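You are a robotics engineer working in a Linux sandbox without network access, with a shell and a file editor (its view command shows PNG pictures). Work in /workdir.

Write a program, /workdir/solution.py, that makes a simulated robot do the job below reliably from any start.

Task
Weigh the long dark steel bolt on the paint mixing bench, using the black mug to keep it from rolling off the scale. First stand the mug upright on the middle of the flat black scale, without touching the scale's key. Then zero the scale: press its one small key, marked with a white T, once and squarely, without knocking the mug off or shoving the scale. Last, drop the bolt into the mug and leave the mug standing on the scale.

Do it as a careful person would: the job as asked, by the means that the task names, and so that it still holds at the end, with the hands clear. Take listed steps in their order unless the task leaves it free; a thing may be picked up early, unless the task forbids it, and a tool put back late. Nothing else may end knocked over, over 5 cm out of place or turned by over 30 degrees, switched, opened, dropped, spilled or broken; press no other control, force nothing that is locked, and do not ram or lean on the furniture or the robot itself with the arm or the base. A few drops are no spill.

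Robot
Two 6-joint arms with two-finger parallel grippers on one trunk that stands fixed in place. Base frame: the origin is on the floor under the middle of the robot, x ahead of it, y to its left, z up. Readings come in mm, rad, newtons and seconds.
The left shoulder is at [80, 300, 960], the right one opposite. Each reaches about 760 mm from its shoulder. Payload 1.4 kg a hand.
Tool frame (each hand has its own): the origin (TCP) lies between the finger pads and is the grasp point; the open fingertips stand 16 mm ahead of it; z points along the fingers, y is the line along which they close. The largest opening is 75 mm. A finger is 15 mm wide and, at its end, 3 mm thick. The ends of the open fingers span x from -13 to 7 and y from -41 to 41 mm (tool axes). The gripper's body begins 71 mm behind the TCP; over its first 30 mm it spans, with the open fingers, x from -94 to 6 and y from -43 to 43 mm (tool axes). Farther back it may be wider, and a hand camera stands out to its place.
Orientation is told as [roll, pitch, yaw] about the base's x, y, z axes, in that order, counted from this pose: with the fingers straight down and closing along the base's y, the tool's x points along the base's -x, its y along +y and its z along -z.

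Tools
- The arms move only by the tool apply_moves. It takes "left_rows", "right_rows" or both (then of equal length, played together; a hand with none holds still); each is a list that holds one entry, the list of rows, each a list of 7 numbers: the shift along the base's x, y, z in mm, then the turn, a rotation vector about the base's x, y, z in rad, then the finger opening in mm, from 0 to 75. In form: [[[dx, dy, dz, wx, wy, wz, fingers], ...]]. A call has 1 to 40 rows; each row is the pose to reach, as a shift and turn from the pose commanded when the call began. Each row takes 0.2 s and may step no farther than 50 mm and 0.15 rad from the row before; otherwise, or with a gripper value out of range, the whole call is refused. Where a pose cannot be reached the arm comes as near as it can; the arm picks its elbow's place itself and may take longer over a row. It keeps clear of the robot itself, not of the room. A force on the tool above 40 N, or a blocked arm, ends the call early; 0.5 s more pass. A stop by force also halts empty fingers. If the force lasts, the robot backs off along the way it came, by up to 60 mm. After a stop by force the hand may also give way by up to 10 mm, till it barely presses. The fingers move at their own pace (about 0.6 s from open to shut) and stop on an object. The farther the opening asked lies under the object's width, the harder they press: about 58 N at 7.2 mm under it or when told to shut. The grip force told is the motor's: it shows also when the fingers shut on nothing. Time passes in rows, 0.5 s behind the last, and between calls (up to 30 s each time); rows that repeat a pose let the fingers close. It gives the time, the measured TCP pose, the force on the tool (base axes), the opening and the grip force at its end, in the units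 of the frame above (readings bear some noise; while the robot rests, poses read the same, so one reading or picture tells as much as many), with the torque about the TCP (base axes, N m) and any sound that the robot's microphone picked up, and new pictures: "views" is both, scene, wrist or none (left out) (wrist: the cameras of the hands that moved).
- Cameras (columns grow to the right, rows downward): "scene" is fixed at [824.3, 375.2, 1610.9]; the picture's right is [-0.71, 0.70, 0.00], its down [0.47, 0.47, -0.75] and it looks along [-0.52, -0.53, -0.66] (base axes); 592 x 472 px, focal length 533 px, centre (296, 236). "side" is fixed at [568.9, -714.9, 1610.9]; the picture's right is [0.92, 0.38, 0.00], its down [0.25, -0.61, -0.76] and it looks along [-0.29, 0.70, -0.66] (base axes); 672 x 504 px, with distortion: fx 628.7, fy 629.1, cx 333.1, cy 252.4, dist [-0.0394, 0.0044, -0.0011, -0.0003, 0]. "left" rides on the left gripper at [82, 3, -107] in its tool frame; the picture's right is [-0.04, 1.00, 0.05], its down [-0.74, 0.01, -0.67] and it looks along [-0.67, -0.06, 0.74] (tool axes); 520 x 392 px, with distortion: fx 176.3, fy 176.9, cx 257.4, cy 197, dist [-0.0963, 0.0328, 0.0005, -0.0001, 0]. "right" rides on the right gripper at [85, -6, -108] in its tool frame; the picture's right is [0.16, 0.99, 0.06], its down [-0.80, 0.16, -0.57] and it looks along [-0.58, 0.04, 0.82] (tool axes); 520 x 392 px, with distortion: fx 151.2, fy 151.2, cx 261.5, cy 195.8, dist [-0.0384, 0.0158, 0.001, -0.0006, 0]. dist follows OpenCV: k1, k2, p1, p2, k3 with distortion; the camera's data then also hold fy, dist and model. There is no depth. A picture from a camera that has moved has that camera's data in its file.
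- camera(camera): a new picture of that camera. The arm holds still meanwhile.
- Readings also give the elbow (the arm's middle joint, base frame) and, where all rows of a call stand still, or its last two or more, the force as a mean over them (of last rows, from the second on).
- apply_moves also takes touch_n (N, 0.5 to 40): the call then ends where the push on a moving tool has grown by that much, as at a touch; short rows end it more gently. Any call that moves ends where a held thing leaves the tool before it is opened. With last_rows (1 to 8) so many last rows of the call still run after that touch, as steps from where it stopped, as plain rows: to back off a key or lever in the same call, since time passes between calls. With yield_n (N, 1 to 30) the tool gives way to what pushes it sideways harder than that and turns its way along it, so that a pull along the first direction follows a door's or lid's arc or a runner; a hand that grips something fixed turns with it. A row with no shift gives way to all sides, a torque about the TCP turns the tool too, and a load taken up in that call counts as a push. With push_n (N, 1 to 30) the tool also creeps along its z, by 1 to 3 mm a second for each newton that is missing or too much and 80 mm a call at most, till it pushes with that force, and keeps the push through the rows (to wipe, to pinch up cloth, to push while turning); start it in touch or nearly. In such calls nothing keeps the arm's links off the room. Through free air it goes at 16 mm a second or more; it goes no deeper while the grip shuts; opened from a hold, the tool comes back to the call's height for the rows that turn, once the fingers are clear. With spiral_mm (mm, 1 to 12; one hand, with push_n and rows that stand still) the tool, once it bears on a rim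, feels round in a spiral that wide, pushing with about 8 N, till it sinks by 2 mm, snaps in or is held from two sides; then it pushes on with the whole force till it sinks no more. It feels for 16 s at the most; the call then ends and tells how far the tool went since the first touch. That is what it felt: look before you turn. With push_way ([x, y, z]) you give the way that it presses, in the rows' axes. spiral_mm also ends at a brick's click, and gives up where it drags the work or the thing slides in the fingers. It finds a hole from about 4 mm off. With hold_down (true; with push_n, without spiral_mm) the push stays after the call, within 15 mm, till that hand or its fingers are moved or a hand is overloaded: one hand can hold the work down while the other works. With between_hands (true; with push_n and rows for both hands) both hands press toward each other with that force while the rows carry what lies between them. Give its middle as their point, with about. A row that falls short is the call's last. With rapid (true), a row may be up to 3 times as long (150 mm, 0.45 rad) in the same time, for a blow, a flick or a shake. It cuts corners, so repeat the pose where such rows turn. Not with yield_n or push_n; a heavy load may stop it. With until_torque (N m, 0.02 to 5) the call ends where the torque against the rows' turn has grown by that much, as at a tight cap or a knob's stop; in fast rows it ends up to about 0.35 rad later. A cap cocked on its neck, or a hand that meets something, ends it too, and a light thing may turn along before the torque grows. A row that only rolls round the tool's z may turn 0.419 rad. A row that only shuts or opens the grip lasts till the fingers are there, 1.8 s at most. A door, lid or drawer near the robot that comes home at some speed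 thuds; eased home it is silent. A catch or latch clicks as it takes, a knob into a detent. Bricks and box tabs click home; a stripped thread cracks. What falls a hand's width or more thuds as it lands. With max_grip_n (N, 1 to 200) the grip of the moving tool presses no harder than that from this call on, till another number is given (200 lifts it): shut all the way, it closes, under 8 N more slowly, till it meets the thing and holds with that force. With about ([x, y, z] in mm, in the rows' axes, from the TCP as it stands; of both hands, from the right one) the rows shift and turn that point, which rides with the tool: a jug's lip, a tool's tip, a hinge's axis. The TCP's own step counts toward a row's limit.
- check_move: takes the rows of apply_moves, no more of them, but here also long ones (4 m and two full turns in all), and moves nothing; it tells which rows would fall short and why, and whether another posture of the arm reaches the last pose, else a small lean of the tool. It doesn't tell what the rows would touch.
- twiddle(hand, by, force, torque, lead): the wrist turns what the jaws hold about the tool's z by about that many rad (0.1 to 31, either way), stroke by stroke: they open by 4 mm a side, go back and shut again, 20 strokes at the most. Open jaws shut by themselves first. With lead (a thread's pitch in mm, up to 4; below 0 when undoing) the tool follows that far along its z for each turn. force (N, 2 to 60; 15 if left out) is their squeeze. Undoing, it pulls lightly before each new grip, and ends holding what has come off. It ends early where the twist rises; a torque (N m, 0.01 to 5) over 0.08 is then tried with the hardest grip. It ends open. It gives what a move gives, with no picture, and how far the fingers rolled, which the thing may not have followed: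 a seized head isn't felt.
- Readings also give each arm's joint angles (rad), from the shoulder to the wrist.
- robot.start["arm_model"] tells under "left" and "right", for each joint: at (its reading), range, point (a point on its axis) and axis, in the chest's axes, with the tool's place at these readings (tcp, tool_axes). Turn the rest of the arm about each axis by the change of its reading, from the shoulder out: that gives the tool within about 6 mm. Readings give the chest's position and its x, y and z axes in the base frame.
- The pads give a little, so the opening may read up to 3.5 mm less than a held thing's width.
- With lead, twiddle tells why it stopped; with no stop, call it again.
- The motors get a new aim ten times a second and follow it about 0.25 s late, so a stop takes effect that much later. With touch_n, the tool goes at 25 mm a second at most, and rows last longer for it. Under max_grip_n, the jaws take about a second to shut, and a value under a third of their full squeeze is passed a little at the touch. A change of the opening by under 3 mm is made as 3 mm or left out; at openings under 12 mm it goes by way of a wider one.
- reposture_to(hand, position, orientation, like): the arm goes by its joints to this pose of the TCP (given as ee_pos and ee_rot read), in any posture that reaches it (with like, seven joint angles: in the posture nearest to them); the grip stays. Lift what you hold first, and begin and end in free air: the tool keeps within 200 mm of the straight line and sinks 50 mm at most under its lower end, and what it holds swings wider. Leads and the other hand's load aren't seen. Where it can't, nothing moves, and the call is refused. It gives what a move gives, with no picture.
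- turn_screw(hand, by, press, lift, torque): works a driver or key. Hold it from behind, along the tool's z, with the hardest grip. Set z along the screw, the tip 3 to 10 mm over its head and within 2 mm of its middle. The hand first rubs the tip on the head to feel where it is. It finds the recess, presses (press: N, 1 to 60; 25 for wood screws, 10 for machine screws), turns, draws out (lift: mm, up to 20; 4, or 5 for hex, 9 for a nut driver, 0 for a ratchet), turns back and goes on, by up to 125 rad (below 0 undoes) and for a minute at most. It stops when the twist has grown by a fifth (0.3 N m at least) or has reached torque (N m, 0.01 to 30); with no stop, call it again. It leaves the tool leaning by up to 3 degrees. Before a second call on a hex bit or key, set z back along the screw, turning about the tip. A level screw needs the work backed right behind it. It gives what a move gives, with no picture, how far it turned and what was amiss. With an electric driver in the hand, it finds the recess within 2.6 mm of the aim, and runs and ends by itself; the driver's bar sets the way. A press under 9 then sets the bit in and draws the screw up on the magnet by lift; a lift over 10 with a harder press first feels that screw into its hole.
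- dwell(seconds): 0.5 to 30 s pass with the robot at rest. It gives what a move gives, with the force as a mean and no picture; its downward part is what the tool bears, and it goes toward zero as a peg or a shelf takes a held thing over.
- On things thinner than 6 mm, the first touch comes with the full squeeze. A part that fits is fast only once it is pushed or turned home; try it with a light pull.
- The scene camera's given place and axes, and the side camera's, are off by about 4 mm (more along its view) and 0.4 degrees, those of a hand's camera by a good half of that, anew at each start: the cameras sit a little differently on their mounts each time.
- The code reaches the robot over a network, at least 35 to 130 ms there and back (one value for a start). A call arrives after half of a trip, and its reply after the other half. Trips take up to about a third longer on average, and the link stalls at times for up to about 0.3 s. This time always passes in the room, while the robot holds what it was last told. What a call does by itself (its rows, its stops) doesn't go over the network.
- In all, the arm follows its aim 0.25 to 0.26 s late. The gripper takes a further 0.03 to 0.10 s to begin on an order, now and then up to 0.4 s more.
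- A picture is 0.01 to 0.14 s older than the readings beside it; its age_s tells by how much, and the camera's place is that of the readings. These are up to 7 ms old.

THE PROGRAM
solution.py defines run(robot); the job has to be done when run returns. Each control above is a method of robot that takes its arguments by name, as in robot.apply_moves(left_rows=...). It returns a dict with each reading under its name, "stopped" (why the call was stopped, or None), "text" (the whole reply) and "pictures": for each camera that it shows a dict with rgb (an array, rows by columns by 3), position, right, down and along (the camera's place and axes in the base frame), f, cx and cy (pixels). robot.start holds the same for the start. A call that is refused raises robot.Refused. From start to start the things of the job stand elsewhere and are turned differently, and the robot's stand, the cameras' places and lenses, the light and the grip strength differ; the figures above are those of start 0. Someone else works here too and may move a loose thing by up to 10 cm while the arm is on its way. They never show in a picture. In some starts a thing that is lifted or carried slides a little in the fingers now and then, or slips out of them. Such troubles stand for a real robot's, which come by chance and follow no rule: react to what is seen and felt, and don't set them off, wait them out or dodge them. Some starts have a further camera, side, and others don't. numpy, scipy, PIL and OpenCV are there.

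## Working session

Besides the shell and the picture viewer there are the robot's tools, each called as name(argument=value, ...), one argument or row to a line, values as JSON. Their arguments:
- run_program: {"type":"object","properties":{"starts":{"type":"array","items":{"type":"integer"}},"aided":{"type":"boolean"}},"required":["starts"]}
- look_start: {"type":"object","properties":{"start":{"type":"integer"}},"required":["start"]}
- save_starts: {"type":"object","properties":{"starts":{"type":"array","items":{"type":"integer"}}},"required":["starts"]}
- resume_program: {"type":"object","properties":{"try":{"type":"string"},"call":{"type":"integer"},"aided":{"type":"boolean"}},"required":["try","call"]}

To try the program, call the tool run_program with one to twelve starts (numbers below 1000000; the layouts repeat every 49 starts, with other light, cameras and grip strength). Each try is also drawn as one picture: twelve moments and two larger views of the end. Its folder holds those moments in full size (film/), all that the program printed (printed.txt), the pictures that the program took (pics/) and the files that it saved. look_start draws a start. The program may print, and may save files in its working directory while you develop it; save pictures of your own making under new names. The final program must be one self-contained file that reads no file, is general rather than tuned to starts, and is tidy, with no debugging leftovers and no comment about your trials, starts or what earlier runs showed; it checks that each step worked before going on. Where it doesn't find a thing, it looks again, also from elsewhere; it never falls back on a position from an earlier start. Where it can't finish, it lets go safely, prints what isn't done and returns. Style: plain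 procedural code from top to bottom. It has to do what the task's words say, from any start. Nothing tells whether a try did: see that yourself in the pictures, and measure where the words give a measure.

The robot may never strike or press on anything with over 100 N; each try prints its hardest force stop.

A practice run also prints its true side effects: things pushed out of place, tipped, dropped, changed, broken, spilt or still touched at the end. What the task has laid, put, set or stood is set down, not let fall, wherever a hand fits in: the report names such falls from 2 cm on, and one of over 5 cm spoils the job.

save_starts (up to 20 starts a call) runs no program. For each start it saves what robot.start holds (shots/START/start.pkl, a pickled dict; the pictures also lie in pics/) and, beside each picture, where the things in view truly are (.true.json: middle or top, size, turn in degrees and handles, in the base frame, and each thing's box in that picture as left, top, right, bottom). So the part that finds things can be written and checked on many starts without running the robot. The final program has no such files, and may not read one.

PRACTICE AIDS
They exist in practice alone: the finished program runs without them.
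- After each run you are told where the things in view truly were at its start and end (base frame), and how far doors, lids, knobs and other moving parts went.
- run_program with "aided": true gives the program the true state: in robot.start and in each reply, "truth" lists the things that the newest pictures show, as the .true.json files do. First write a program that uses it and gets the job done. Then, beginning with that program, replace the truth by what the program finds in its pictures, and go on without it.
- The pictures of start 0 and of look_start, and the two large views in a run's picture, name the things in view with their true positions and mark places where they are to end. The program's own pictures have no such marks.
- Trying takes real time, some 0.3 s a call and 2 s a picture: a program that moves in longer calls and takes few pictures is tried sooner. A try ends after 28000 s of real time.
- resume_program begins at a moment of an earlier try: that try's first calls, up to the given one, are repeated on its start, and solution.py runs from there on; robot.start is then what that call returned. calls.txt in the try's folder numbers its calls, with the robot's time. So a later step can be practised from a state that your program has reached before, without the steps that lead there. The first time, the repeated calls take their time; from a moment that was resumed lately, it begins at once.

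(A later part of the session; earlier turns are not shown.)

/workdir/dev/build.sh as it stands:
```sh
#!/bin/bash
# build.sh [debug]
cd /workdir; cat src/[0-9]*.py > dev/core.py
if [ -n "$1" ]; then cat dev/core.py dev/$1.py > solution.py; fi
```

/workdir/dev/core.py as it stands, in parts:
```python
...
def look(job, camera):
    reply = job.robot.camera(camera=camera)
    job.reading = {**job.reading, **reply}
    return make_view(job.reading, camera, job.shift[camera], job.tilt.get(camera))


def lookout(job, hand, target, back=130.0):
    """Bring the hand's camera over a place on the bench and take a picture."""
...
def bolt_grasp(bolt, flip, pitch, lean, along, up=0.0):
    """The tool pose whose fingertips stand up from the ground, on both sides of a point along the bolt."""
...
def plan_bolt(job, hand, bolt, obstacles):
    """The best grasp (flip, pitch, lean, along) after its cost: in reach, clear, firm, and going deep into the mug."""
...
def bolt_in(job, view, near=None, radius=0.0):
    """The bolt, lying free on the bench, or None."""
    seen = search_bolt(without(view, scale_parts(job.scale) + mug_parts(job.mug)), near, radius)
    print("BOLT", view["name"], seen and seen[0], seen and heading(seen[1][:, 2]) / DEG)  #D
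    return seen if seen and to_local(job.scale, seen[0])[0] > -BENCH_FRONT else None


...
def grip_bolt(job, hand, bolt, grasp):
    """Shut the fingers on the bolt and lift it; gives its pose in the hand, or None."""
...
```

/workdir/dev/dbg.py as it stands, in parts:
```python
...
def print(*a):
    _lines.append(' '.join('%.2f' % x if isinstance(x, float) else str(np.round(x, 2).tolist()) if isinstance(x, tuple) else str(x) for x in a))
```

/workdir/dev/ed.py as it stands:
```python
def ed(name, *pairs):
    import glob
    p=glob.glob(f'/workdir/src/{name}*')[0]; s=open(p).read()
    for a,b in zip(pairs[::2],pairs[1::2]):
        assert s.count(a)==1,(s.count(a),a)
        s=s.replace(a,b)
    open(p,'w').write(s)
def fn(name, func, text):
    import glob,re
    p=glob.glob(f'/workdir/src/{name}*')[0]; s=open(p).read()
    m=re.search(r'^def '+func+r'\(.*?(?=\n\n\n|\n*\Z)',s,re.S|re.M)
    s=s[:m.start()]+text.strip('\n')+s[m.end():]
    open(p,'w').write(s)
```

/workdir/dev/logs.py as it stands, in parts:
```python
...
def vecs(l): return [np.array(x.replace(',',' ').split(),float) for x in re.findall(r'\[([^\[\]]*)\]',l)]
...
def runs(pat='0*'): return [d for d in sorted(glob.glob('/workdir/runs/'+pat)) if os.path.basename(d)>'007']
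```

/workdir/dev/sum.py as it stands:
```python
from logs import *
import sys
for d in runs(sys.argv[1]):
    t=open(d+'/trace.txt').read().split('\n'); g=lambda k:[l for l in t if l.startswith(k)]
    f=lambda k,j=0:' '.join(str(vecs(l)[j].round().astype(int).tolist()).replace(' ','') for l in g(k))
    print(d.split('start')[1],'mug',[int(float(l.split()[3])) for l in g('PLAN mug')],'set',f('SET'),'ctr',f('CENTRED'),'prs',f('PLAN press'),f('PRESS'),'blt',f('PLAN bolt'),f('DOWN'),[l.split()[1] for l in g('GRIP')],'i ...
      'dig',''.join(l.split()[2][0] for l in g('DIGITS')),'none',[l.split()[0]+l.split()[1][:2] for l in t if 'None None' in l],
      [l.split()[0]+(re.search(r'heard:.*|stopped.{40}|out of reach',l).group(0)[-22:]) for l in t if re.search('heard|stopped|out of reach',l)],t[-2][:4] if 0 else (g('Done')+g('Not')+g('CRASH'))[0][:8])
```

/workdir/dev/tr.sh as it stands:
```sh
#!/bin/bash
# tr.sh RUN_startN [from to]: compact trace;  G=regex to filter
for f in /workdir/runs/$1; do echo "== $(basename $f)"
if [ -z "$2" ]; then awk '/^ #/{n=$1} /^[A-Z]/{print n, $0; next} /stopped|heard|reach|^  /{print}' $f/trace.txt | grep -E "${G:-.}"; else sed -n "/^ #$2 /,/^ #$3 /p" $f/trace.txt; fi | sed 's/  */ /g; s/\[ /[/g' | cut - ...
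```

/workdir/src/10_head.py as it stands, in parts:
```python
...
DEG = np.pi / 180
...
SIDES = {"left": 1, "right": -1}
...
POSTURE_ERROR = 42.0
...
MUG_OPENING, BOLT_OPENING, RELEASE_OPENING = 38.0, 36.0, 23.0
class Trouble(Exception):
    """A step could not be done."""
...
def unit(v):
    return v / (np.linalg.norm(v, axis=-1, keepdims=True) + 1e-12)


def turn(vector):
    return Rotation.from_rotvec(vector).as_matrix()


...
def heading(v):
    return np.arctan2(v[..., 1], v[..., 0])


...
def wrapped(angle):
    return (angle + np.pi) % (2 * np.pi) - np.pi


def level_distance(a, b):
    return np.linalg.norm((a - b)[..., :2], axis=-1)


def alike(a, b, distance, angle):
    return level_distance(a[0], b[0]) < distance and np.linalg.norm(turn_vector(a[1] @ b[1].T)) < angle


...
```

```bash
cd /workdir/dev && python sum.py '018*' | cut -c1-300; W=110 G='BOLT (left|right)|KEY|CHANGE' ./tr.sh '018_start49*' ; W=110 G='BOLT (left|right)|KEY|CHANGE' ./tr.sh '018_start1005'
```

```text
1005 mug [42] set [0,-1,6] ctr [6,-1,5] [5,-2,6] prs [-24,12,0] [1,0,-2] blt [0,5,20,-4] [0,15,25,4] [1,0,5] [-2,-1,6] ['9.20', '8.50'] in [0,0,-3] dig 112 none ['SCALEri'] ['#75heard:click', '#113nd): the held thing le'] Done: th
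1017 mug [62] set [1,2,4] ctr [8,3,4] [5,2,5] prs [28,0,-30] [0,0,1] blt [0,40,0,0] [-1,2,3] ['8.50'] in [-1,0,-1] dig 12 none ['SCALEri', 'BOLTle'] ['#70heard:click'] Done: th
492 mug [48] set [0,1,5] ctr [-1,4,5] [1,5,4] prs [87,-12,-3] [0,0,9] blt [0,15,20,4] [0,0,0] ['8.60'] in [0,0,1] dig N12 none ['SCALEsc', 'SCALEri'] ['#67heard:click'] Done: th
497 mug [30] set [1,2,2] ctr [8,10,2] [6,8,4] prs [-36,0,0] [0,0,2] blt [180,5,-10,-12] [0,0,-8] ['9.00'] in [0,0,1] dig 12 none ['SCALEsc', 'SCALEri', 'SCALEri'] ['#70heard:click'] Done: th
527 mug [62] set [3,2,3] ctr [4,6,5] [5,8,4] prs [26,0,-30] [0,0,5] blt [0,40,0,0] [0,0,4] ['8.40'] in [0,0,-1] dig 12 none ['SCALEri', 'SCALEri'] ['#52out of reach', '#67heard:click'] Done: th
991 mug [44] set [1,2,6] ctr [-1,2,5] [-1,3,5] prs [90,-12,0] [0,1,6] blt [0,35,0,8] [1,1,3] ['8.80'] in [0,0,1] dig N12 none ['BOLTle'] ['#50out of reach', '#65heard:click'] Done: th
== 018_start492
#64 KEY [0.9 -1.9 0. ] [2.6 -2.8 -0. ]
#88 BOLT left [507.9 274.2 888.3] -26.37
#90 BOLT left [509.1 274.3 888.3] -25.71
#92 BOLT left [507.9 275.1 888.3] -25.41
#94 BOLT left [507.2 276. 888.3] -24.60
== 018_start497
#64 KEY [0.6 -1.2 -0. ] [0.9 0.2 0. ]
#87 BOLT left [523. 160.1 888.3] -77.97
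#90 BOLT left [494.6 186.1 888.3] -77.68
#92 BOLT left [500.6 179.2 888.3] -78.68
#94 BOLT left [503.4 177.3 888.3] -77.90
== 018_start1005
#66 KEY [0.4 -0.7 -0. ] [0.8 -1.1 -0. ]
#91 BOLT left [564.9 260.4 888.3] -42.74
#93 BOLT left [567.9 260.7 888.3] -41.79
#95 BOLT left [565.9 263.3 888.3] -42.44
#97 BOLT left [565.9 263. 888.3] -41.01
#123 CHANGE 0.65 [470. 274. 888.1] 328.00
#125 BOLT left [465.8 280.7 888.3] -33.11
#127 BOLT left [468.9 279.4 888.3] -32.34
#129 BOLT left [466.8 277.9 888.3] -32.61
#131 BOLT left [466.9 279.5 888.3] -32.52
```

```bash
cd /workdir/dev && python - <<'E'
from ed import *
fn('50','hover_over_bolt','''
def hover_over_bolt(job, hand, bolt, grasp):
    """Bring the open fingers over the bolt; gives its pose as last seen, and whether it still lies as planned."""
    planned = bolt
    for go, up in ((travel_above, 50), (arrive, 50), (arrive, 27)):
        go(job, hand, bolt_grasp(bolt, *grasp, up))
        view = look(job, hand)
        seen = bolt_in(job, view, bolt[0], 80)
        if seen is None:
            continue
        # From so low, the picture tells the direction to the bolt much better than its distance.
        ray = unit(seen[0] - view["eye"])
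        position = seen[0] + ray * np.clip((bolt[0] - seen[0]) @ ray, 7 / ray[2], -7 / ray[2])
        turned = wrapped(2 * (heading(seen[1][:, 2]) - heading(bolt[1][:, 2]))) / 2
        bolt = position, turn(turned * Z) @ bolt[1]
        if not alike(bolt, planned, POSTURE_ERROR, 20 * DEG):
            return seen, False
    return bolt, True
''')
fn('50','fetch_bolt','''
def fetch_bolt(job, bolt, obstacles):
    """Pick the bolt up with the hand that suits it best; gives that hand, and the bolt's pose in it or None."""
    hand = min(SIDES, key=lambda hand: plan_bolt(job, hand, bolt, obstacles)[0])
    job.opening[hand] = BOLT_OPENING
    bolt = bolt_in(job, lookout(job, hand, bolt[0], 30), bolt[0], 120) or bolt
    for _ in range(2):
        cost, grasp = plan_bolt(job, hand, bolt, obstacles)
        print("PLAN bolt", hand, cost, np.array(grasp) / [DEG, DEG, DEG, 1])  #D
        if cost > 110 and level_distance(bolt[0], job.mug[0]) < 120:
            raise Trouble("the bolt lies too close to the mug to be picked up")
        bolt, as_planned = hover_over_bolt(job, hand, bolt, grasp)
        if as_planned:
            return hand, grip_bolt(job, hand, bolt, grasp)
    return hand, None
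''')
E
./build.sh dbg; python - <<'E'
import sys; sys.path.insert(0,'/workdir/dev')
from logs import *
R=[];K=[]
for d in runs('0*'):
    if not os.path.exists(d+'/trace.txt'): continue
    mug=None
    for l in open(d+'/trace.txt'):
        if l.startswith('MUG') and 'None' not in l: mug=vecs(l)[0]
        elif l.startswith('HELD') and mug is not None:
            R.append((99,0,d[-14:]) if 'None' in l else (c.level_distance(vecs(l)[0],mug).round(1),max(vecs(l)[2]),d[-14:])); mug=None
        elif l.startswith('KEY'): K.append(np.linalg.norm(vecs(l)[0]))
print(len(R),[tuple(map(str,r)) for r in sorted(R)[-5:]],[tuple(map(str,r)) for r in sorted(R,key=lambda r:r[1])[:4]], np.sort(K)[-4:])
E
```

```text
79 [('4.3', '0.86', 'ns/010_start12'), ('4.4', '0.9', 'ns/009_start30'), ('4.6', '0.78', 'ns/013_start12'), ('4.9', '0.62', 'ns/012_start11'), ('5.7', '0.68', 'ns/013_start22')] [('2.1', '0.54', 's/017_start517'), ('4.9', '0.62', 'ns/012_start11'), ('1.3', '0.64', 'ns/010_start20'), ('0.7', '0.66', 'ns/010_start11')] [ 1.92  2.1   2.16 15.66]
```

```bash
cd /workdir/runs && grep -E "^KEY" */trace.txt | awk '{gsub(/[\[\]]/," ")} ($2*$2+$3*$3>25){print}'; grep -B3 -A3 "SCALE right None" 018_start527/trace.txt | grep -E "^[A-Z]|camera" | cut -c1-120 | tail -8
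```

```text
004_start19/trace.txt:KEY  412.9 -15.1 902.1   0.4 1.  2.8  0.93
004_start19/trace.txt:KEY  412.8 -14.7 902.5   0.5 1.  2.8  0.92
004_start19/trace.txt:KEY  413.9 -15.4 903.2   0.5 0.7 2.4  0.89
014_start2/trace.txt:KEY  -13.4   8.1   0.    0.7 0.3 0.  
SCALE scene [ 0.4 -0.5 -0. ] [-0.   0.   0.3] [0.8, 0.59] [0.8, 0.59]
 #44 camera right
SCALE right None None [0.0, 0.0] [0.0, 0.0]
PLAN press right 32.00 [ 26.5   0.  -30. ]
 #58 camera right
SCALE right None None [0.54, 0.23] [0.54, 0.23]
 #60 camera right
SCALE right [ 0.5 -3.5  2.6] [ 0.1 -0.2 -0.1] [0.88, 0.86] [0.88, 0.86]
```

run_program(
  starts=[4900,4901,4904,4905,4912,4913,4914,4915,4920,4921,4922,4923],
)

```text
start 4900: the program ran to its end; ended at 202 s after 140 calls; force stops 0; side effects: none; picture: runs/019_start4900/film.png
truly, at the start (base frame, mm): mug middle [393.0, -244.0, 928.0], turned -141.0 degrees; kitchen scale pan top [475.0, -29.0, 898.0], turned -92.0 degrees; kitchen scale tare button middle [370.0, -81.0, 899.0], slid to -0.0 (shut 0.0, open 2.0); twelve mm long bolt middle [462.0, 182.0, 888.0], turned -57.0 degrees; spray gun cup middle [371.0, 398.0, 938.0], turned -61.0 degrees; stirring stick middle [401.0, -547.0, 884.0], turned -80.0 degrees; engine enamel tin middle [387.0, 520.0, 929.0], turned -105.0 degrees; spray gun cup middle [535.0, 362.0, 938.0], turned -69.0 degrees; mixing bench middle drawer middle [438.0, 252.0, 740.0], slid to 52.0 (shut 0.0, open 336.0); dull hub cap middle [359.0, 366.0, 716.0], turned -88.0 degrees; grommet middle [334.0, 251.0, 709.0], turned -86.0 degrees; gun washer start button middle [614.0, 447.0, 950.0], slid to -0.0 (shut 0.0, open 4.0); dull hub cap middle [362.0, 500.0, 716.0], turned -88.0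 degrees; engine enamel tin middle [381.0, 666.0, 929.0], turned -84.0 degrees; mixing bench right drawer middle [471.0, -373.0, 740.0], slid to 0.0 (shut 0.0, open 336.0); kitchen scale middle [457.0, -29.0, 889.0], turned -92.0 degrees
truly, at the end (base frame, mm): mug middle [466.0, -46.0, 946.0], turned -106.0 degrees; kitchen scale tare button middle [370.0, -81.0, 899.0], slid to -0.0 (shut 0.0, open 2.0); twelve mm long bolt middle [472.0, -29.0, 913.0], turned -123.0 degrees; spray gun cup middle [371.0, 398.0, 938.0], turned -61.0 degrees; engine enamel tin middle [387.0, 520.0, 929.0], turned -105.0 degrees; stirring stick middle [401.0, -547.0, 884.0], turned -80.0 degrees; engine enamel tin middle [381.0, 666.0, 929.0], turned -84.0 degrees; spray gun cup middle [535.0, 362.0, 938.0], turned -69.0 degrees; dull hub cap middle [362.0, 500.0, 716.0], turned -88.0 degrees; dull hub cap middle [359.0, 366.0, 716.0], turned -88.0 degrees; gun washer start button middle [614.0, 447.0, 950.0], slid to -0.0 (shut 0.0, open 4.0); gun washer air valve middle [592.0, 625.0, 940.0], turned to -0.0 degrees (shut 0.0, open 90.0); mixing bench right drawer middle [471.0, -373.0, 740.0], slid to 0.0 (shut 0.0, open 336.0); underseal tin middle [389.0, 817.0, 929.0], turned -106.0 degrees; grommet middle [334.0, 251.0, 709.0], turned -86.0 degrees; mixing cup middle [641.0, -575.0, 935.0], turned -92.0 degrees
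truly, parts that move: kitchen scale tare button slides from 0 (shut) to 2 (open) mm: -0 at the start, -0 to 2 on the way, -0 at the end; mixing bench middle drawer slides from 0 (shut) to 336 (open) mm: 52 at the start, 52 to 52 on the way, 52 at the end; gun washer start button slides from 0 (shut) to 4 (open) mm: -0 at the start, -0 to -0 on the way, -0 at the end; mixing bench right drawer slides from 0 (shut) to 336 (open) mm: 0 at the start, 0 to 0 on the way, 0 at the end; gun washer air valve turns from 0 (shut) to 90 (open) degrees: -0 at the start, -0 to -0 on the way, -0 at the end; gun washer lid turns from 0 (shut) to 88 (open) degrees: -0 at the start, -0 to -0 on the way, -0 at the end

start 4901: the program ran to its end; ended at 210 s after 142 calls; force stops 0; side effects: none; picture: runs/019_start4901/film.png
truly, at the start (base frame, mm): mug middle [493.0, -86.0, 937.0], turned -140.0 degrees; kitchen scale pan top [542.0, 99.0, 907.0], turned -84.0 degrees; kitchen scale tare button middle [444.0, 34.0, 908.0], slid to -0.0 (shut 0.0, open 2.0); twelve mm long bolt middle [558.0, 256.0, 898.0], turned 142.0 degrees; spray gun cup middle [388.0, 486.0, 947.0], turned -97.0 degrees; engine enamel tin middle [383.0, 631.0, 938.0], turned -98.0 degrees; stirring stick middle [491.0, -469.0, 893.0], turned -72.0 degrees; mixing bench right drawer middle [537.0, -287.0, 750.0], slid to 0.0 (shut 0.0, open 336.0); spray gun cup middle [527.0, 499.0, 947.0], turned -98.0 degrees; engine enamel tin middle [357.0, 776.0, 938.0], turned -76.0 degrees; gun washer start button middle [572.0, 544.0, 959.0], slid to -0.0 (shut 0.0, open 4.0); mixing cup middle [675.0, -204.0, 944.0], turned -47.0 degrees; mixing bench middle drawer middle [474.0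, 333.0, 750.0], slid to 0.0 (shut 0.0, open 336.0); gun washer air valve middle [526.0, 718.0, 949.0], turned to -0.0 degrees (shut 0.0, open 90.0)
truly, at the end (base frame, mm): mug middle [540.0, 88.0, 955.0], turned -100.0 degrees; kitchen scale tare button middle [444.0, 34.0, 908.0], slid to -0.0 (shut 0.0, open 2.0); twelve mm long bolt middle [549.0, 93.0, 946.0], turned -4.0 degrees; spray gun cup middle [388.0, 486.0, 947.0], turned -97.0 degrees; engine enamel tin middle [383.0, 631.0, 938.0], turned -98.0 degrees; stirring stick middle [491.0, -469.0, 893.0], turned -72.0 degrees; spray gun cup middle [527.0, 499.0, 947.0], turned -98.0 degrees; gun washer start button middle [572.0, 544.0, 959.0], slid to -0.0 (shut 0.0, open 4.0); engine enamel tin middle [357.0, 776.0, 938.0], turned -76.0 degrees; gun washer air valve middle [526.0, 718.0, 949.0], turned to -0.0 degrees (shut 0.0, open 90.0); mixing bench middle drawer middle [474.0, 333.0, 750.0], slid to 0.0 (shut 0.0, open 336.0)
truly, parts that move: kitchen scale tare button slides from 0 (shut) to 2 (open) mm: -0 at the start, -0 to 1.9 on the way, -0 at the end; mixing bench right drawer slides from 0 (shut) to 336 (open) mm: 0 at the start, 0 to 0 on the way, 0 at the end; gun washer start button slides from 0 (shut) to 4 (open) mm: -0 at the start, -0 to -0 on the way, -0 at the end; mixing bench middle drawer slides from 0 (shut) to 336 (open) mm: 0 at the start, 0 to 0 on the way, 0 at the end; gun washer air valve turns from 0 (shut) to 90 (open) degrees: -0 at the start, -0 to -0 on the way, -0 at the end; gun washer lid turns from 0 (shut) to 88 (open) degrees: -0 at the start, -0 to -0 on the way, -0 at the end

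start 4904: the program ran to its end; ended at 265 s after 169 calls; force stops 0; side effects: none; picture: runs/019_start4904/film.png
truly, at the start (base frame, mm): mug middle [410.0, -269.0, 930.0], turned 39.0 degrees; kitchen scale pan top [486.0, -15.0, 901.0], turned -92.0 degrees; kitchen scale tare button middle [380.0, -65.0, 902.0], slid to -0.0 (shut 0.0, open 2.0); twelve mm long bolt middle [572.0, 281.0, 891.0], turned 6.0 degrees; spray gun cup middle [388.0, 391.0, 940.0], turned -105.0 degrees; stirring stick middle [406.0, -536.0, 887.0], turned -80.0 degrees; spray gun cup middle [528.0, 384.0, 940.0], turned -106.0 degrees; engine enamel tin middle [404.0, 535.0, 932.0], turned -106.0 degrees; mixing bench middle drawer middle [504.0, 261.0, 743.0], slid to 0.0 (shut 0.0, open 336.0); gun washer start button middle [630.0, 456.0, 953.0], slid to -0.0 (shut 0.0, open 4.0); kitchen scale middle [468.0, -14.0, 892.0], turned -92.0 degrees; mixing bench right drawer middle [477.0, -362.0, 743.0], slid to 0.0 (shut 0.0, open 336.0); engine enamel tin middle [399.0, 682.0, 932.0], turned -84.0 degrees; mixing cup middle [645.0, -562.0, 938.0], turned -92.0 degrees
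truly, at the end (base frame, mm): mug middle [490.0, 0.0, 948.0], turned 58.0 degrees; kitchen scale tare button middle [380.0, -65.0, 902.0], slid to -0.0 (shut 0.0, open 2.0); twelve mm long bolt middle [485.0, -25.0, 939.0], turned -159.0 degrees; spray gun cup middle [388.0, 391.0, 940.0], turned -105.0 degrees; engine enamel tin middle [404.0, 535.0, 932.0], turned -106.0 degrees; stirring stick middle [406.0, -536.0, 887.0], turned -80.0 degrees; engine enamel tin middle [399.0, 682.0, 932.0], turned -84.0 degrees; spray gun cup middle [528.0, 384.0, 940.0], turned -106.0 degrees; gun washer start button middle [630.0, 456.0, 953.0], slid to -0.0 (shut 0.0, open 4.0); mixing bench right drawer middle [477.0, -362.0, 743.0], slid to 0.0 (shut 0.0, open 336.0); gun washer air valve middle [610.0, 634.0, 943.0], turned to -0.0 degrees (shut 0.0, open 90.0); underseal tin middle [410.0, 832.0, 932.0], turned -106.0 degrees; mixing cup middle [645.0, -562.0, 938.0], turned -92.0 degrees
truly, parts that move: kitchen scale tare button slides from 0 (shut) to 2 (open) mm: -0 at the start, -0 to 2 on the way, -0 at the end; mixing bench middle drawer slides from 0 (shut) to 336 (open) mm: 0 at the start, 0 to 0 on the way, 0 at the end; gun washer start button slides from 0 (shut) to 4 (open) mm: -0 at the start, -0 to -0 on the way, -0 at the end; mixing bench right drawer slides from 0 (shut) to 336 (open) mm: 0 at the start, 0 to 0 on the way, 0 at the end; gun washer air valve turns from 0 (shut) to 90 (open) degrees: -0 at the start, -0 to -0 on the way, -0 at the end; gun washer lid turns from 0 (shut) to 88 (open) degrees: -0 at the start, -0 to -0 on the way, -0 at the end

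start 4905: the program ran to its end; ended at 203 s after 141 calls; force stops 0; side effects: none; picture: runs/019_start4905/film.png
truly, at the start (base frame, mm): mug middle [604.0, -228.0, 932.0], turned -127.0 degrees; kitchen scale pan top [593.0, -38.0, 903.0], turned -83.0 degrees; kitchen scale tare button middle [496.0, -105.0, 904.0], slid to -0.0 (shut 0.0, open 2.0); twelve mm long bolt middle [554.0, 200.0, 893.0], turned 17.0 degrees; spray gun cup middle [434.0, 347.0, 942.0], turned -96.0 degrees; mixing bench middle drawer middle [528.0, 196.0, 745.0], slid to 0.0 (shut 0.0, open 336.0); engine enamel tin middle [426.0, 492.0, 934.0], turned -97.0 degrees; spray gun cup middle [572.0, 362.0, 942.0], turned -97.0 degrees; mixing bench right drawer middle [599.0, -423.0, 745.0], slid to 0.0 (shut 0.0, open 336.0); gun washer start button middle [623.0, 408.0, 955.0], slid to -0.0 (shut 0.0, open 4.0); kitchen scale middle [575.0, -40.0, 894.0], turned -83.0 degrees; stirring stick middle [556.0, -606.0, 889.0], turned -71.0 degrees; engine enamel tin middle [399.0, 636.0, 934.0], turned -75.0 degrees; gun washer air valve middle [575.0, 582.0, 945.0], turned to -0.0 degrees (shut 0.0, open 90.0)
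truly, at the end (base frame, mm): mug middle [592.0, -49.0, 950.0], turned -91.0 degrees; kitchen scale tare button middle [496.0, -105.0, 904.0], slid to -0.0 (shut 0.0, open 2.0); twelve mm long bolt middle [583.0, -32.0, 940.0], turned 61.0 degrees; engine enamel tin middle [426.0, 492.0, 934.0], turned -97.0 degrees; spray gun cup middle [434.0, 347.0, 942.0], turned -96.0 degrees; engine enamel tin middle [399.0, 636.0, 934.0], turned -75.0 degrees; spray gun cup middle [572.0, 362.0, 942.0], turned -97.0 degrees; gun washer air valve middle [575.0, 582.0, 945.0], turned to -0.0 degrees (shut 0.0, open 90.0); stirring stick middle [556.0, -606.0, 889.0], turned -71.0 degrees; underseal tin middle [385.0, 787.0, 934.0], turned -97.0 degrees; gun washer start button middle [623.0, 408.0, 955.0], slid to -0.0 (shut 0.0, open 4.0)
truly, parts that move: kitchen scale tare button slides from 0 (shut) to 2 (open) mm: -0 at the start, -0 to 2 on the way, -0 at the end; mixing bench middle drawer slides from 0 (shut) to 336 (open) mm: 0 at the start, 0 to 0 on the way, 0 at the end; mixing bench right drawer slides from 0 (shut) to 336 (open) mm: 0 at the start, 0 to 0 on the way, 0 at the end; gun washer start button slides from 0 (shut) to 4 (open) mm: -0 at the start, -0 to -0 on the way, -0 at the end; gun washer air valve turns from 0 (shut) to 90 (open) degrees: -0 at the start, -0 to -0 on the way, -0 at the end; gun washer lid turns from 0 (shut) to 88 (open) degrees: -0 at the start, -0 to -0 on the way, -0 at the end

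start 4912: the program ran to its end; ended at 221 s after 151 calls; force stops 0; side effects: none; picture: runs/019_start4912/film.png
truly, at the start (base frame, mm): mug middle [470.0, -171.0, 919.0], turned -26.0 degrees; kitchen scale pan top [548.0, 27.0, 890.0], turned -96.0 degrees; kitchen scale tare button middle [439.0, -17.0, 891.0], slid to -0.0 (shut 0.0, open 2.0); twelve mm long bolt middle [559.0, 177.0, 880.0], turned -64.0 degrees; stirring stick middle [441.0, -445.0, 876.0], turned -84.0 degrees; spray gun cup middle [475.0, 438.0, 929.0], turned -108.0 degrees; mixing bench right drawer middle [523.0, -276.0, 732.0], slid to 0.0 (shut 0.0, open 336.0); mixing bench middle drawer middle [587.0, 344.0, 732.0], slid to 0.0 (shut 0.0, open 336.0); spray gun cup middle [615.0, 422.0, 929.0], turned -109.0 degrees; engine enamel tin middle [500.0, 581.0, 921.0], turned -110.0 degrees; kitchen scale middle [530.0, 29.0, 881.0], turned -96.0 degrees; mixing cup middle [661.0, -384.0, 927.0], turned -97.0 degrees; mixing cup middle [674.0, -529.0, 927.0], turned -96.0 degrees
truly, at the end (base frame, mm): mug middle [565.0, 34.0, 937.0], turned 11.0 degrees; kitchen scale pan top [548.0, 27.0, 890.0], turned -96.0 degrees; kitchen scale tare button middle [439.0, -17.0, 891.0], slid to -0.0 (shut 0.0, open 2.0); stirring stick middle [441.0, -445.0, 876.0], turned -84.0 degrees; spray gun cup middle [475.0, 438.0, 929.0], turned -108.0 degrees; engine enamel tin middle [500.0, 581.0, 921.0], turned -110.0 degrees; spray gun cup middle [615.0, 422.0, 929.0], turned -109.0 degrees; engine enamel tin middle [505.0, 727.0, 921.0], turned -88.0 degrees; mixing cup middle [661.0, -384.0, 927.0], turned -97.0 degrees; mixing cup middle [674.0, -529.0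, 927.0], turned -96.0 degrees
truly, parts that move: kitchen scale tare button slides from 0 (shut) to 2 (open) mm: -0 at the start, -0 to 1.5 on the way, -0 at the end; mixing bench right drawer slides from 0 (shut) to 336 (open) mm: 0 at the start, 0 to 0 on the way, 0 at the end; mixing bench middle drawer slides from 0 (shut) to 336 (open) mm: 0 at the start, 0 to 0 on the way, 0 at the end; gun washer start button slides from 0 (shut) to 4 (open) mm: -0 at the start, -0 to -0 on the way, -0 at the end

start 4913: the program ran to its end; ended at 238 s after 154 calls; force stops 0; side effects: none; picture: runs/019_start4913/film.png
truly, at the start (base frame, mm): mug middle [432.0, -337.0, 927.0], turned 139.0 degrees; kitchen scale pan top [548.0, -96.0, 898.0], turned -88.0 degrees; kitchen scale tare button middle [446.0, -155.0, 899.0], slid to -0.0 (shut 0.0, open 2.0); twelve mm long bolt middle [508.0, 54.0, 888.0], turned 54.0 degrees; spray gun cup middle [445.0, 238.0, 937.0], turned -74.0 degrees; engine enamel tin middle [460.0, 408.0, 929.0], turned -96.0 degrees; mixing bench middle drawer middle [539.0, 282.0, 740.0], slid to 0.0 (shut 0.0, open 336.0); spray gun cup middle [587.0, 309.0, 937.0], turned -119.0 degrees; mixing bench right drawer middle [536.0, -342.0, 740.0], slid to 28.3 (shut 0.0, open 336.0); engine enamel tin middle [404.0, 591.0, 929.0], turned -80.0 degrees; stirring stick middle [562.0, -548.0, 884.0], turned -115.0 degrees; kitchen scale middle [530.0, -96.0, 889.0], turned -88.0 degrees; gun washer start button middle [649.0, 487.0, 950.0], slid to -0.0 (shut 0.0, open 4.0); mixing cup middle [688.0, -403.0, 935.0], turned -97.0 degrees
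truly, at the end (base frame, mm): mug middle [530.0, -88.0, 945.0], turned 154.0 degrees; kitchen scale pan top [548.0, -96.0, 898.0], turned -88.0 degrees; kitchen scale tare button middle [446.0, -155.0, 899.0], slid to -0.0 (shut 0.0, open 2.0); twelve mm long bolt middle [548.0, -84.0, 935.0], turned -35.0 degrees; engine enamel tin middle [404.0, 591.0, 929.0], turned -80.0 degrees; engine enamel tin middle [460.0, 408.0, 929.0], turned -96.0 degrees; spray gun cup middle [445.0, 238.0, 937.0], turned -74.0 degrees; underseal tin middle [401.0, 742.0, 929.0], turned -101.0 degrees; stirring stick middle [562.0, -548.0, 884.0], turned -115.0 degrees; spray gun cup middle [587.0, 309.0, 937.0], turned -119.0 degrees; gun washer start button middle [649.0, 487.0, 950.0], slid to -0.0 (shut 0.0, open 4.0); gun washer air valve middle [613.0, 663.0, 940.0], turned to -0.0 degrees (shut 0.0, open 90.0); mixing bench right drawer middle [536.0, -342.0, 740.0], slid to 28.3 (shut 0.0, open 336.0)
truly, parts that move: kitchen scale tare button slides from 0 (shut) to 2 (open) mm: -0 at the start, -0 to 2 on the way, -0 at the end; mixing bench middle drawer slides from 0 (shut) to 336 (open) mm: 0 at the start, 0 to 0 on the way, 0 at the end; mixing bench right drawer slides from 0 (shut) to 336 (open) mm: 28.3 at the start, 28.3 to 28.3 on the way, 28.3 at the end; gun washer start button slides from 0 (shut) to 4 (open) mm: -0 at the start, -0 to -0 on the way, -0 at the end; gun washer air valve turns from 0 (shut) to 90 (open) degrees: -0 at the start, -0 to -0 on the way, -0 at the end

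start 4914: the program ran to its end; ended at 202 s after 139 calls; force stops 0; side effects: none; picture: runs/019_start4914/film.png
truly, at the start (base frame, mm): mug middle [467.0, -231.0, 927.0], turned 172.0 degrees; kitchen scale pan top [543.0, -24.0, 897.0], turned -84.0 degrees; kitchen scale tare button middle [445.0, -89.0, 899.0], slid to -0.0 (shut 0.0, open 2.0); twelve mm long bolt middle [442.0, 198.0, 888.0], turned 44.0 degrees; spray gun cup middle [388.0, 363.0, 937.0], turned -97.0 degrees; spray gun cup middle [527.0, 377.0, 937.0], turned -98.0 degrees; engine enamel tin middle [383.0, 508.0, 928.0], turned -98.0 degrees; mixing bench middle drawer middle [509.0, 363.0, 740.0], slid to 0.0 (shut 0.0, open 336.0); stirring stick middle [584.0, -414.0, 883.0], turned -126.0 degrees; mixing bench right drawer middle [572.0, -257.0, 740.0], slid to 0.0 (shut 0.0, open 336.0); kitchen scale middle [525.0, -26.0, 888.0], turned -84.0 degrees; mixing cup middle [711.0, -285.0, 935.0], turned -127.0 degrees; engine enamel tin middle [357.0, 653.0, 928.0], turned -76.0 degrees
truly, at the end (base frame, mm): mug middle [521.0, -22.0, 945.0], turned 171.0 degrees; kitchen scale tare button middle [445.0, -89.0, 899.0], slid to -0.0 (shut 0.0, open 2.0); twelve mm long bolt middle [538.0, -26.0, 912.0], turned -39.0 degrees; engine enamel tin middle [383.0, 508.0, 928.0], turned -98.0 degrees; spray gun cup middle [388.0, 363.0, 937.0], turned -97.0 degrees; engine enamel tin middle [357.0, 653.0, 928.0], turned -76.0 degrees; spray gun cup middle [527.0, 377.0, 937.0], turned -98.0 degrees; underseal tin middle [346.0, 803.0, 928.0], turned -98.0 degrees; stirring stick middle [584.0, -414.0, 883.0], turned -126.0 degrees; gun washer start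 button middle [607.0, 574.0, 950.0], slid to -0.0 (shut 0.0, open 4.0); gun washer air valve middle [561.0, 748.0, 939.0], turned to -0.0 degrees (shut 0.0, open 90.0)
truly, parts that move: kitchen scale tare button slides from 0 (shut) to 2 (open) mm: -0 at the start, -0 to 2 on the way, -0 at the end; mixing bench middle drawer slides from 0 (shut) to 336 (open) mm: 0 at the start, 0 to 0 on the way, 0 at the end; mixing bench right drawer slides from 0 (shut) to 336 (open) mm: 0 at the start, 0 to 0 on the way, 0 at the end; gun washer start button slides from 0 (shut) to 4 (open) mm: -0 at the start, -0 to -0 on the way, -0 at the end; gun washer air valve turns from 0 (shut) to 90 (open) degrees: -0 at the start, -0 to -0 on the way, -0 at the end

start 4915: the program ran to its end; ended at 213 s after 156 calls; force stops 0; side effects: none; picture: runs/019_start4915/film.png
truly, at the start (base frame, mm): mug middle [510.0, -324.0, 918.0], turned 47.0 degrees; kitchen scale pan top [505.0, -81.0, 888.0], turned -89.0 degrees; kitchen scale tare button middle [402.0, -138.0, 889.0], slid to -0.0 (shut 0.0, open 2.0); twelve mm long bolt middle [425.0, 109.0, 878.0], turned -9.0 degrees; spray gun cup middle [440.0, 334.0, 928.0], turned -134.0 degrees; grommet middle [342.0, 226.0, 699.0], turned -83.0 degrees; mixing bench middle drawer middle [446.0, 233.0, 730.0], slid to 59.3 (shut 0.0, open 336.0); dull hub cap middle [361.0, 342.0, 706.0], turned -85.0 degrees; stirring stick middle [456.0, -567.0, 874.0], turned -77.0 degrees; engine enamel tin middle [389.0, 461.0, 919.0], turned -102.0 degrees; dull hub cap middle [490.0, 341.0, 706.0], turned -78.0 degrees; dull hub cap middle [357.0, 476.0, 706.0], turned -85.0 degrees; spray gun cup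 middle [591.0, 322.0, 928.0], turned -141.0 degrees; engine enamel tin middle [375.0, 608.0, 919.0], turned -81.0 degrees; gun washer start button middle [619.0, 436.0, 940.0], slid to -0.0 (shut 0.0, open 4.0); mixing bench right drawer middle [517.0, -390.0, 730.0], slid to 0.0 (shut 0.0, open 336.0)
truly, at the end (base frame, mm): mug middle [505.0, -65.0, 936.0], turned 81.0 degrees; kitchen scale tare button middle [402.0, -138.0, 889.0], slid to -0.0 (shut 0.0, open 2.0); twelve mm long bolt middle [489.0, -72.0, 928.0], turned -154.0 degrees; engine enamel tin middle [389.0, 461.0, 919.0], turned -102.0 degrees; engine enamel tin middle [375.0, 608.0, 919.0], turned -81.0 degrees; spray gun cup middle [440.0, 334.0, 928.0], turned -134.0 degrees; stirring stick middle [456.0, -567.0, 874.0], turned -77.0 degrees; underseal tin middle [377.0, 759.0, 919.0], turned -103.0 degrees; dull hub cap middle [357.0, 476.0, 706.0], turned -85.0 degrees; dull hub cap middle [361.0, 342.0, 706.0], turned -85.0 degrees; gun washer start button middle [619.0, 436.0, 940.0], slid to -0.0 (shut 0.0, open 4.0); gun washer air valve middle [588.0, 613.0, 930.0], turned to -0.0 degrees (shut 0.0, open 90.0); spray gun cup middle [591.0, 322.0, 928.0], turned -141.0 degrees; mixing bench right drawer middle [517.0, -390.0, 730.0], slid to 0.0 (shut 0.0, open 336.0); grommet middle [342.0, 226.0, 699.0], turned -83.0 degrees; mixing bench middle drawer middle [446.0, 233.0, 730.0], slid to 59.3 (shut 0.0, open 336.0)
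truly, parts that move: kitchen scale tare button slides from 0 (shut) to 2 (open) mm: -0 at the start, -0 to 2 on the way, -0 at the end; mixing bench middle drawer slides from 0 (shut) to 336 (open) mm: 59.3 at the start, 59.3 to 59.3 on the way, 59.3 at the end; gun washer start button slides from 0 (shut) to 4 (open) mm: -0 at the start, -0 to -0 on the way, -0 at the end; mixing bench right drawer slides from 0 (shut) to 336 (open) mm: 0 at the start, 0 to 0 on the way, 0 at the end; gun washer air valve turns from 0 (shut) to 90 (open) degrees: -0 at the start, -0 to -0 on the way, -0 at the end

start 4920: the program ran to its end; ended at 200 s after 140 calls; force stops 0; side effects: none; picture: runs/019_start4920/film.png
truly, at the start (base frame, mm): mug middle [421.0, -260.0, 935.0], turned -153.0 degrees; kitchen scale pan top [535.0, -57.0, 905.0], turned -91.0 degrees; kitchen scale tare button middle [430.0, -110.0, 906.0], slid to -0.0 (shut 0.0, open 2.0); twelve mm long bolt middle [596.0, 216.0, 896.0], turned 97.0 degrees; spray gun cup middle [427.0, 345.0, 945.0], turned -103.0 degrees; stirring stick middle [468.0, -566.0, 891.0], turned -79.0 degrees; mixing bench right drawer middle [535.0, -391.0, 748.0], slid to 0.0 (shut 0.0, open 336.0); mixing bench middle drawer middle [546.0, 233.0, 748.0], slid to 0.0 (shut 0.0, open 336.0); engine enamel tin middle [439.0, 490.0, 936.0], turned -105.0 degrees; spray gun cup middle [567.0, 342.0, 945.0], turned -104.0 degrees; kitchen scale middle [517.0, -57.0, 896.0], turned -91.0 degrees; engine enamel tin middle [431.0, 636.0, 936.0], turned -83.0 degrees; gun washer start button middle [668.0, 431.0, 957.0], slid to -0.0 (shut 0.0, open 4.0); mixing cup middle [737.0, -400.0, 942.0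], turned -32.0 degrees
truly, at the end (base frame, mm): mug middle [530.0, -72.0, 953.0], turned -107.0 degrees; kitchen scale pan top [535.0, -57.0, 905.0], turned -91.0 degrees; kitchen scale tare button middle [430.0, -110.0, 906.0], slid to -0.0 (shut 0.0, open 2.0); twelve mm long bolt middle [535.0, -54.0, 920.0], turned 51.0 degrees; engine enamel tin middle [439.0, 490.0, 936.0], turned -105.0 degrees; engine enamel tin middle [431.0, 636.0, 936.0], turned -83.0 degrees; spray gun cup middle [427.0, 345.0, 945.0], turned -103.0 degrees; stirring stick middle [468.0, -566.0, 891.0], turned -79.0 degrees; underseal tin middle [437.0, 787.0, 936.0], turned -105.0 degrees; spray gun cup middle [567.0, 342.0, 945.0], turned -104.0 degrees; gun washer air valve middle [643.0, 609.0, 947.0], turned to -0.0 degrees (shut 0.0, open 90.0); mixing bench right drawer middle [535.0, -391.0, 748.0], slid to 0.0 (shut 0.0, open 336.0); gun washer start button middle [668.0, 431.0, 957.0], slid to -0.0 (shut 0.0, open 4.0)
truly, parts that move: kitchen scale tare button slides from 0 (shut) to 2 (open) mm: -0 at the start, -0 to 2 on the way, -0 at the end; mixing bench right drawer slides from 0 (shut) to 336 (open) mm: 0 at the start, 0 to 0 on the way, 0 at the end; mixing bench middle drawer slides from 0 (shut) to 336 (open) mm: 0 at the start, 0 to 0 on the way, 0 at the end; gun washer start button slides from 0 (shut) to 4 (open) mm: -0 at the start, -0 to -0 on the way, -0 at the end; gun washer air valve turns from 0 (shut) to 90 (open) degrees: -0 at the start, -0 to -0 on the way, -0 at the end; gun washer lid turns from 0 (shut) to 88 (open) degrees: -0 at the start, -0 to -0 on the way, -0 at the end

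start 4921: the program ran to its end; ended at 222 s after 140 calls; force stops 0; side effects: none; picture: runs/019_start4921/film.png
truly, at the start (base frame, mm): mug middle [481.0, -123.0, 921.0], turned 162.0 degrees; kitchen scale pan top [527.0, 86.0, 891.0], turned -90.0 degrees; kitchen scale tare button middle [423.0, 31.0, 892.0], slid to -0.0 (shut 0.0, open 2.0); twelve mm long bolt middle [565.0, 216.0, 882.0], turned -62.0 degrees; mixing bench right drawer middle [478.0, -329.0, 734.0], slid to 56.0 (shut 0.0, open 336.0); mixing bench middle drawer middle [487.0, 295.0, 734.0], slid to 46.0 (shut 0.0, open 336.0); grommet middle [466.0, 290.0, 702.0], turned -97.0 degrees; spray gun cup middle [411.0, 519.0, 931.0], turned -150.0 degrees; spray gun cup middle [519.0, 432.0, 931.0], turned -119.0 degrees; trim clip middle [441.0, -117.0, 705.0], turned -102.0 degrees; kitchen scale middle [509.0, 86.0, 882.0], turned -90.0 degrees; stirring stick middle [476.0, -569.0, 877.0], turned -125.0 degrees; trim clip middle [436.0, -51.0, 705.0], turned -104.0 degrees; mixing cup middle [664.0, -260.0, 929.0], turned -140.0 degrees; engine enamel tin middle [463.0, 657.0, 922.0], turned -54.0 degrees; mixing cup middle [689.0, -407.0, 929.0], turned -70.0 degrees
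truly, at the end (base frame, mm): mug middle [509.0, 94.0, 939.0], turned 160.0 degrees; kitchen scale pan top [527.0, 86.0, 891.0], turned -90.0 degrees; kitchen scale tare button middle [423.0, 31.0, 892.0], slid to -0.0 (shut 0.0, open 2.0); spray gun cup middle [411.0, 519.0, 931.0], turned -150.0 degrees; spray gun cup middle [519.0, 432.0, 931.0], turned -119.0 degrees; stirring stick middle [476.0, -569.0, 877.0], turned -125.0 degrees; engine enamel tin middle [463.0, 657.0, 922.0], turned -54.0 degrees; gun washer start button middle [651.0, 495.0, 943.0], slid to -0.0 (shut 0.0, open 4.0); mixing bench right drawer middle [478.0, -329.0, 734.0], slid to 56.0 (shut 0.0, open 336.0); engine enamel tin middle [430.0, 829.0, 922.0], turned -107.0 degrees; mixing bench middle drawer middle [487.0, 295.0, 734.0], slid to 46.0 (shut 0.0, open 336.0); gun washer air valve middle [623.0, 672.0, 933.0], turned to -0.0 degrees (shut 0.0, open 90.0); indicator lens middle [391.0, -237.0, 708.0], turned -103.0 degrees
truly, parts that move: kitchen scale tare button slides from 0 (shut) to 2 (open) mm: -0 at the start, -0 to 2 on the way, -0 at the end; mixing bench right drawer slides from 0 (shut) to 336 (open) mm: 56 at the start, 56 to 56 on the way, 56 at the end; mixing bench middle drawer slides from 0 (shut) to 336 (open) mm: 46 at the start, 46 to 46 on the way, 46 at the end; gun washer start button slides from 0 (shut) to 4 (open) mm: -0 at the start, -0 to -0 on the way, -0 at the end; gun washer air valve turns from 0 (shut) to 90 (open) degrees: -0 at the start, -0 to -0 on the way, -0 at the end; gun washer lid turns from 0 (shut) to 88 (open) degrees: -0 at the start, -0 to -0 on the way, -0 at the end

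start 4922: the program ran to its end; ended at 204 s after 148 calls; force stops 0; side effects: none; picture: runs/019_start4922/film.png
truly, at the start (base frame, mm): mug middle [593.0, -276.0, 924.0], turned -70.0 degrees; kitchen scale pan top [572.0, -93.0, 894.0], turned -91.0 degrees; kitchen scale tare button middle [467.0, -146.0, 895.0], slid to -0.0 (shut 0.0, open 2.0); twelve mm long bolt middle [518.0, 151.0, 885.0], turned 54.0 degrees; spray gun cup middle [484.0, 320.0, 934.0], turned -85.0 degrees; mixing bench right drawer middle [508.0, -304.0, 737.0], slid to 64.2 (shut 0.0, open 336.0); engine enamel tin middle [507.0, 482.0, 925.0], turned -122.0 degrees; stirring stick middle [538.0, -458.0, 880.0], turned -89.0 degrees; indicator lens middle [532.0, -210.0, 711.0], turned -95.0 degrees; spray gun cup middle [618.0, 333.0, 934.0], turned -149.0 degrees; mixing bench middle drawer middle [589.0, 317.0, 737.0], slid to 0.0 (shut 0.0, open 336.0); kitchen scale middle [554.0, -93.0, 885.0], turned -91.0 degrees; engine enamel tin middle [474.0, 601.0, 925.0], turned -83.0 degrees; mixing cup middle [720.0, -405.0, 931.0], turned -106.0 degrees
truly, at the end (base frame, mm): mug middle [585.0, -102.0, 942.0], turned -48.0 degrees; kitchen scale pan top [572.0, -93.0, 894.0], turned -91.0 degrees; kitchen scale tare button middle [467.0, -146.0, 895.0], slid to -0.0 (shut 0.0, open 2.0); twelve mm long bolt middle [573.0, -89.0, 909.0], turned 61.0 degrees; engine enamel tin middle [507.0, 482.0, 925.0], turned -122.0 degrees; engine enamel tin middle [474.0, 601.0, 925.0], turned -83.0 degrees; spray gun cup middle [484.0, 320.0, 934.0], turned -85.0 degrees; stirring stick middle [538.0, -458.0, 880.0], turned -89.0 degrees; underseal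 tin middle [482.0, 752.0, 925.0], turned -105.0 degrees; spray gun cup middle [618.0, 333.0, 934.0], turned -149.0 degrees; mixing bench right drawer middle [508.0, -304.0, 737.0], slid to 64.2 (shut 0.0, open 336.0)
truly, parts that move: kitchen scale tare button slides from 0 (shut) to 2 (open) mm: -0 at the start, -0 to 2 on the way, -0 at the end; mixing bench right drawer slides from 0 (shut) to 336 (open) mm: 64.2 at the start, 64.2 to 64.2 on the way, 64.2 at the end; mixing bench middle drawer slides from 0 (shut) to 336 (open) mm: 0 at the start, 0 to 0 on the way, 0 at the end; gun washer start button slides from 0 (shut) to 4 (open) mm: -0 at the start, -0 to -0 on the way, -0 at the end

start 4923: the program ran to its end; ended at 201 s after 139 calls; force stops 0; side effects: none; picture: runs/019_start4923/film.png
truly, at the start (base frame, mm): mug middle [515.0, -304.0, 918.0], turned -36.0 degrees; kitchen scale pan top [535.0, -134.0, 889.0], turned -91.0 degrees; kitchen scale tare button middle [430.0, -186.0, 890.0], slid to -0.0 (shut 0.0, open 2.0); twelve mm long bolt middle [478.0, 123.0, 879.0], turned -43.0 degrees; engine enamel tin middle [444.0, 414.0, 920.0], turned -105.0 degrees; spray gun cup middle [430.0, 269.0, 928.0], turned -104.0 degrees; engine enamel tin middle [437.0, 560.0, 920.0], turned -83.0 degrees; kitchen scale middle [517.0, -133.0, 880.0], turned -91.0 degrees; stirring stick middle [498.0, -511.0, 875.0], turned -28.0 degrees; mixing bench right drawer middle [535.0, -368.0, 731.0], slid to 0.0 (shut 0.0, open 336.0); spray gun cup middle [570.0, 266.0, 928.0], turned -105.0 degrees; mixing bench middle drawer middle [551.0, 255.0, 731.0], slid to 0.0 (shut 0.0, open 336.0); underseal tin middle [445.0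, 711.0, 920.0], turned -105.0 degrees; gun washer air valve middle [652.0, 630.0, 931.0], turned to -0.0 degrees (shut 0.0, open 90.0); mixing cup middle [681.0, -542.0, 926.0], turned -41.0 degrees
truly, at the end (base frame, mm): mug middle [550.0, -133.0, 936.0], turned -9.0 degrees; kitchen scale tare button middle [430.0, -186.0, 890.0], slid to -0.0 (shut 0.0, open 2.0); twelve mm long bolt middle [540.0, -116.0, 927.0], turned 175.0 degrees; engine enamel tin middle [444.0, 414.0, 920.0], turned -105.0 degrees; spray gun cup middle [430.0, 269.0, 928.0], turned -104.0 degrees; stirring stick middle [498.0, -511.0, 875.0], turned -28.0 degrees; spray gun cup middle [570.0, 266.0, 928.0], turned -105.0 degrees; mixing bench right drawer middle [535.0, -368.0, 731.0], slid to 0.0 (shut 0.0, open 336.0); mixing cup middle [681.0, -542.0, 926.0], turned -41.0 degrees
truly, parts that move: kitchen scale tare button slides from 0 (shut) to 2 (open) mm: -0 at the start, -0 to 2 on the way, -0 at the end; mixing bench right drawer slides from 0 (shut) to 336 (open) mm: 0 at the start, 0 to 0 on the way, 0 at the end; mixing bench middle drawer slides from 0 (shut) to 336 (open) mm: 0 at the start, 0 to 0 on the way, 0 at the end; gun washer air valve turns from 0 (shut) to 90 (open) degrees: -0 at the start, -0 to -0 on the way, -0 at the end; gun washer start button slides from 0 (shut) to 4 (open) mm: -0 at the start, -0 to -0 on the way, -0 at the end
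```

```bash
cd /workdir/dev && python sum.py '019*' | cut -c1-300
```

```text
4900 mug [26] set [-1,0,5] ctr [-2,-1,5] [0,-2,4] prs [124,0,0] [0,0,1] blt [180,0,-5,-16] [1,0,0] ['9.00'] in [0,0,1] dig 12 none ['SCALEsc'] ['#69heard:click'] Done: th
4901 mug [58] set [3,4,5] ctr [7,7,3] [9,8,3] prs [-74,0,-15] [0,0,1] blt [0,25,-5,8] [0,0,0] ['9.00'] in [0,0,0] dig 12 none [] ['#53out of reach', '#74heard:click'] Done: th
4904 mug [30] set [1,0,6] ctr [0,-2,5] [-1,-1,4] prs [-53,0,0] [1,0,3] blt [180,30,-15,-8] [180,40,0,-4] [-2,0,4] [0,1,2] ['8.70', '8.90'] in [1,0,1] dig 112 none ['SCALEsc'] ['#69heard:click', '#109nd): the held thing le'] Done: th
4905 mug [48] set [4,3,7] ctr [4,4,5] [5,7,4] prs [-65,6,0] [1,0,3] blt [0,5,10,-4] [0,0,2] ['8.90'] in [0,0,-2] dig 12 none ['SCALEsc', 'SCALEsc', 'SCALEri', 'BOLTle'] ['#75heard:click'] Done: th
4912 mug [46] set [1,2,4] ctr [1,3,4] [3,2,4] prs [-50,0,-18] [0,0,-4] blt [180,20,-5,-16] [1,0,-3] ['8.50'] in [0,0,0] dig 12 none ['BOLTsi'] ['#72heard:click'] Done: th
4913 mug [30] set [-1,0,6] ctr [2,0,3] [4,1,3] prs [-48,0,0] [0,0,2] blt [180,-15,-20,-12] [0,0,17] ['8.90'] in [0,0,1] dig 12 none ['BOLTsc', 'BOLTsi', 'BOLTsc', 'BOLTsi', 'BOLTsi', 'BOLTri'] ['#70heard:click'] Done: th
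4914 mug [36, 36] set [1,0,3] ctr [-1,-1,4] [0,-2,4] prs [-22,6,-3] [0,0,1] blt [0,15,5,4] [0,0,-3] ['9.20'] in [-1,0,1] dig 12 none ['SCALEsc'] ['#70heard:click'] Done: th
4915 mug [26, 26] set [-1,-1,6] ctr [2,0,3] [3,0,2] prs [-26,0,0] [0,0,2] blt [180,-15,0,-16] [1,-1,6] ['9.00'] in [0,0,1] dig 12 none ['SCALEsc', 'SCALEsc', 'MUGri', 'SCALEsc', 'SCALEsc', 'SCALEsc', 'SCALEri', 'SCALEri'] ['#81heard:click'] Done: th
4920 mug [34, 34] set [0,1,5] ctr [8,3,2] [8,4,3] prs [84,-6,0] [0,0,-5] blt [0,30,-5,8] [1,0,0] ['9.00'] in [1,1,1] dig N12 none ['SCALEri', 'SCALEri', 'BOLTle'] ['#73heard:click'] Done: th
4921 mug [48] set [3,2,3] ctr [2,2,4] [3,0,5] prs [-106,6,0] [1,0,0] blt [180,25,-5,-16] [-1,0,2] ['8.70'] in [0,0,-1] dig 12 none ['SCALEri', 'BOLTsi'] ['#69heard:click'] Done: th
4922 mug [38, 56] set [4,1,4] ctr [6,4,4] [5,5,4] prs [-39,6,0] [0,0,0] blt [0,25,0,8] [1,0,1] ['8.90'] in [0,0,-1] dig 12 none ['MUGri', 'MUGri', 'SCALEri', 'BOLTle'] ['#82heard:click'] Done: th
4923 mug [28] set [0,0,4] ctr [-1,4,4] [0,3,4] prs [-51,0,0] [0,0,4] blt [180,10,-5,-16] [-1,0,1] ['8.80'] in [0,1,1] dig 12 none [] ['#68heard:click'] Done: th
```

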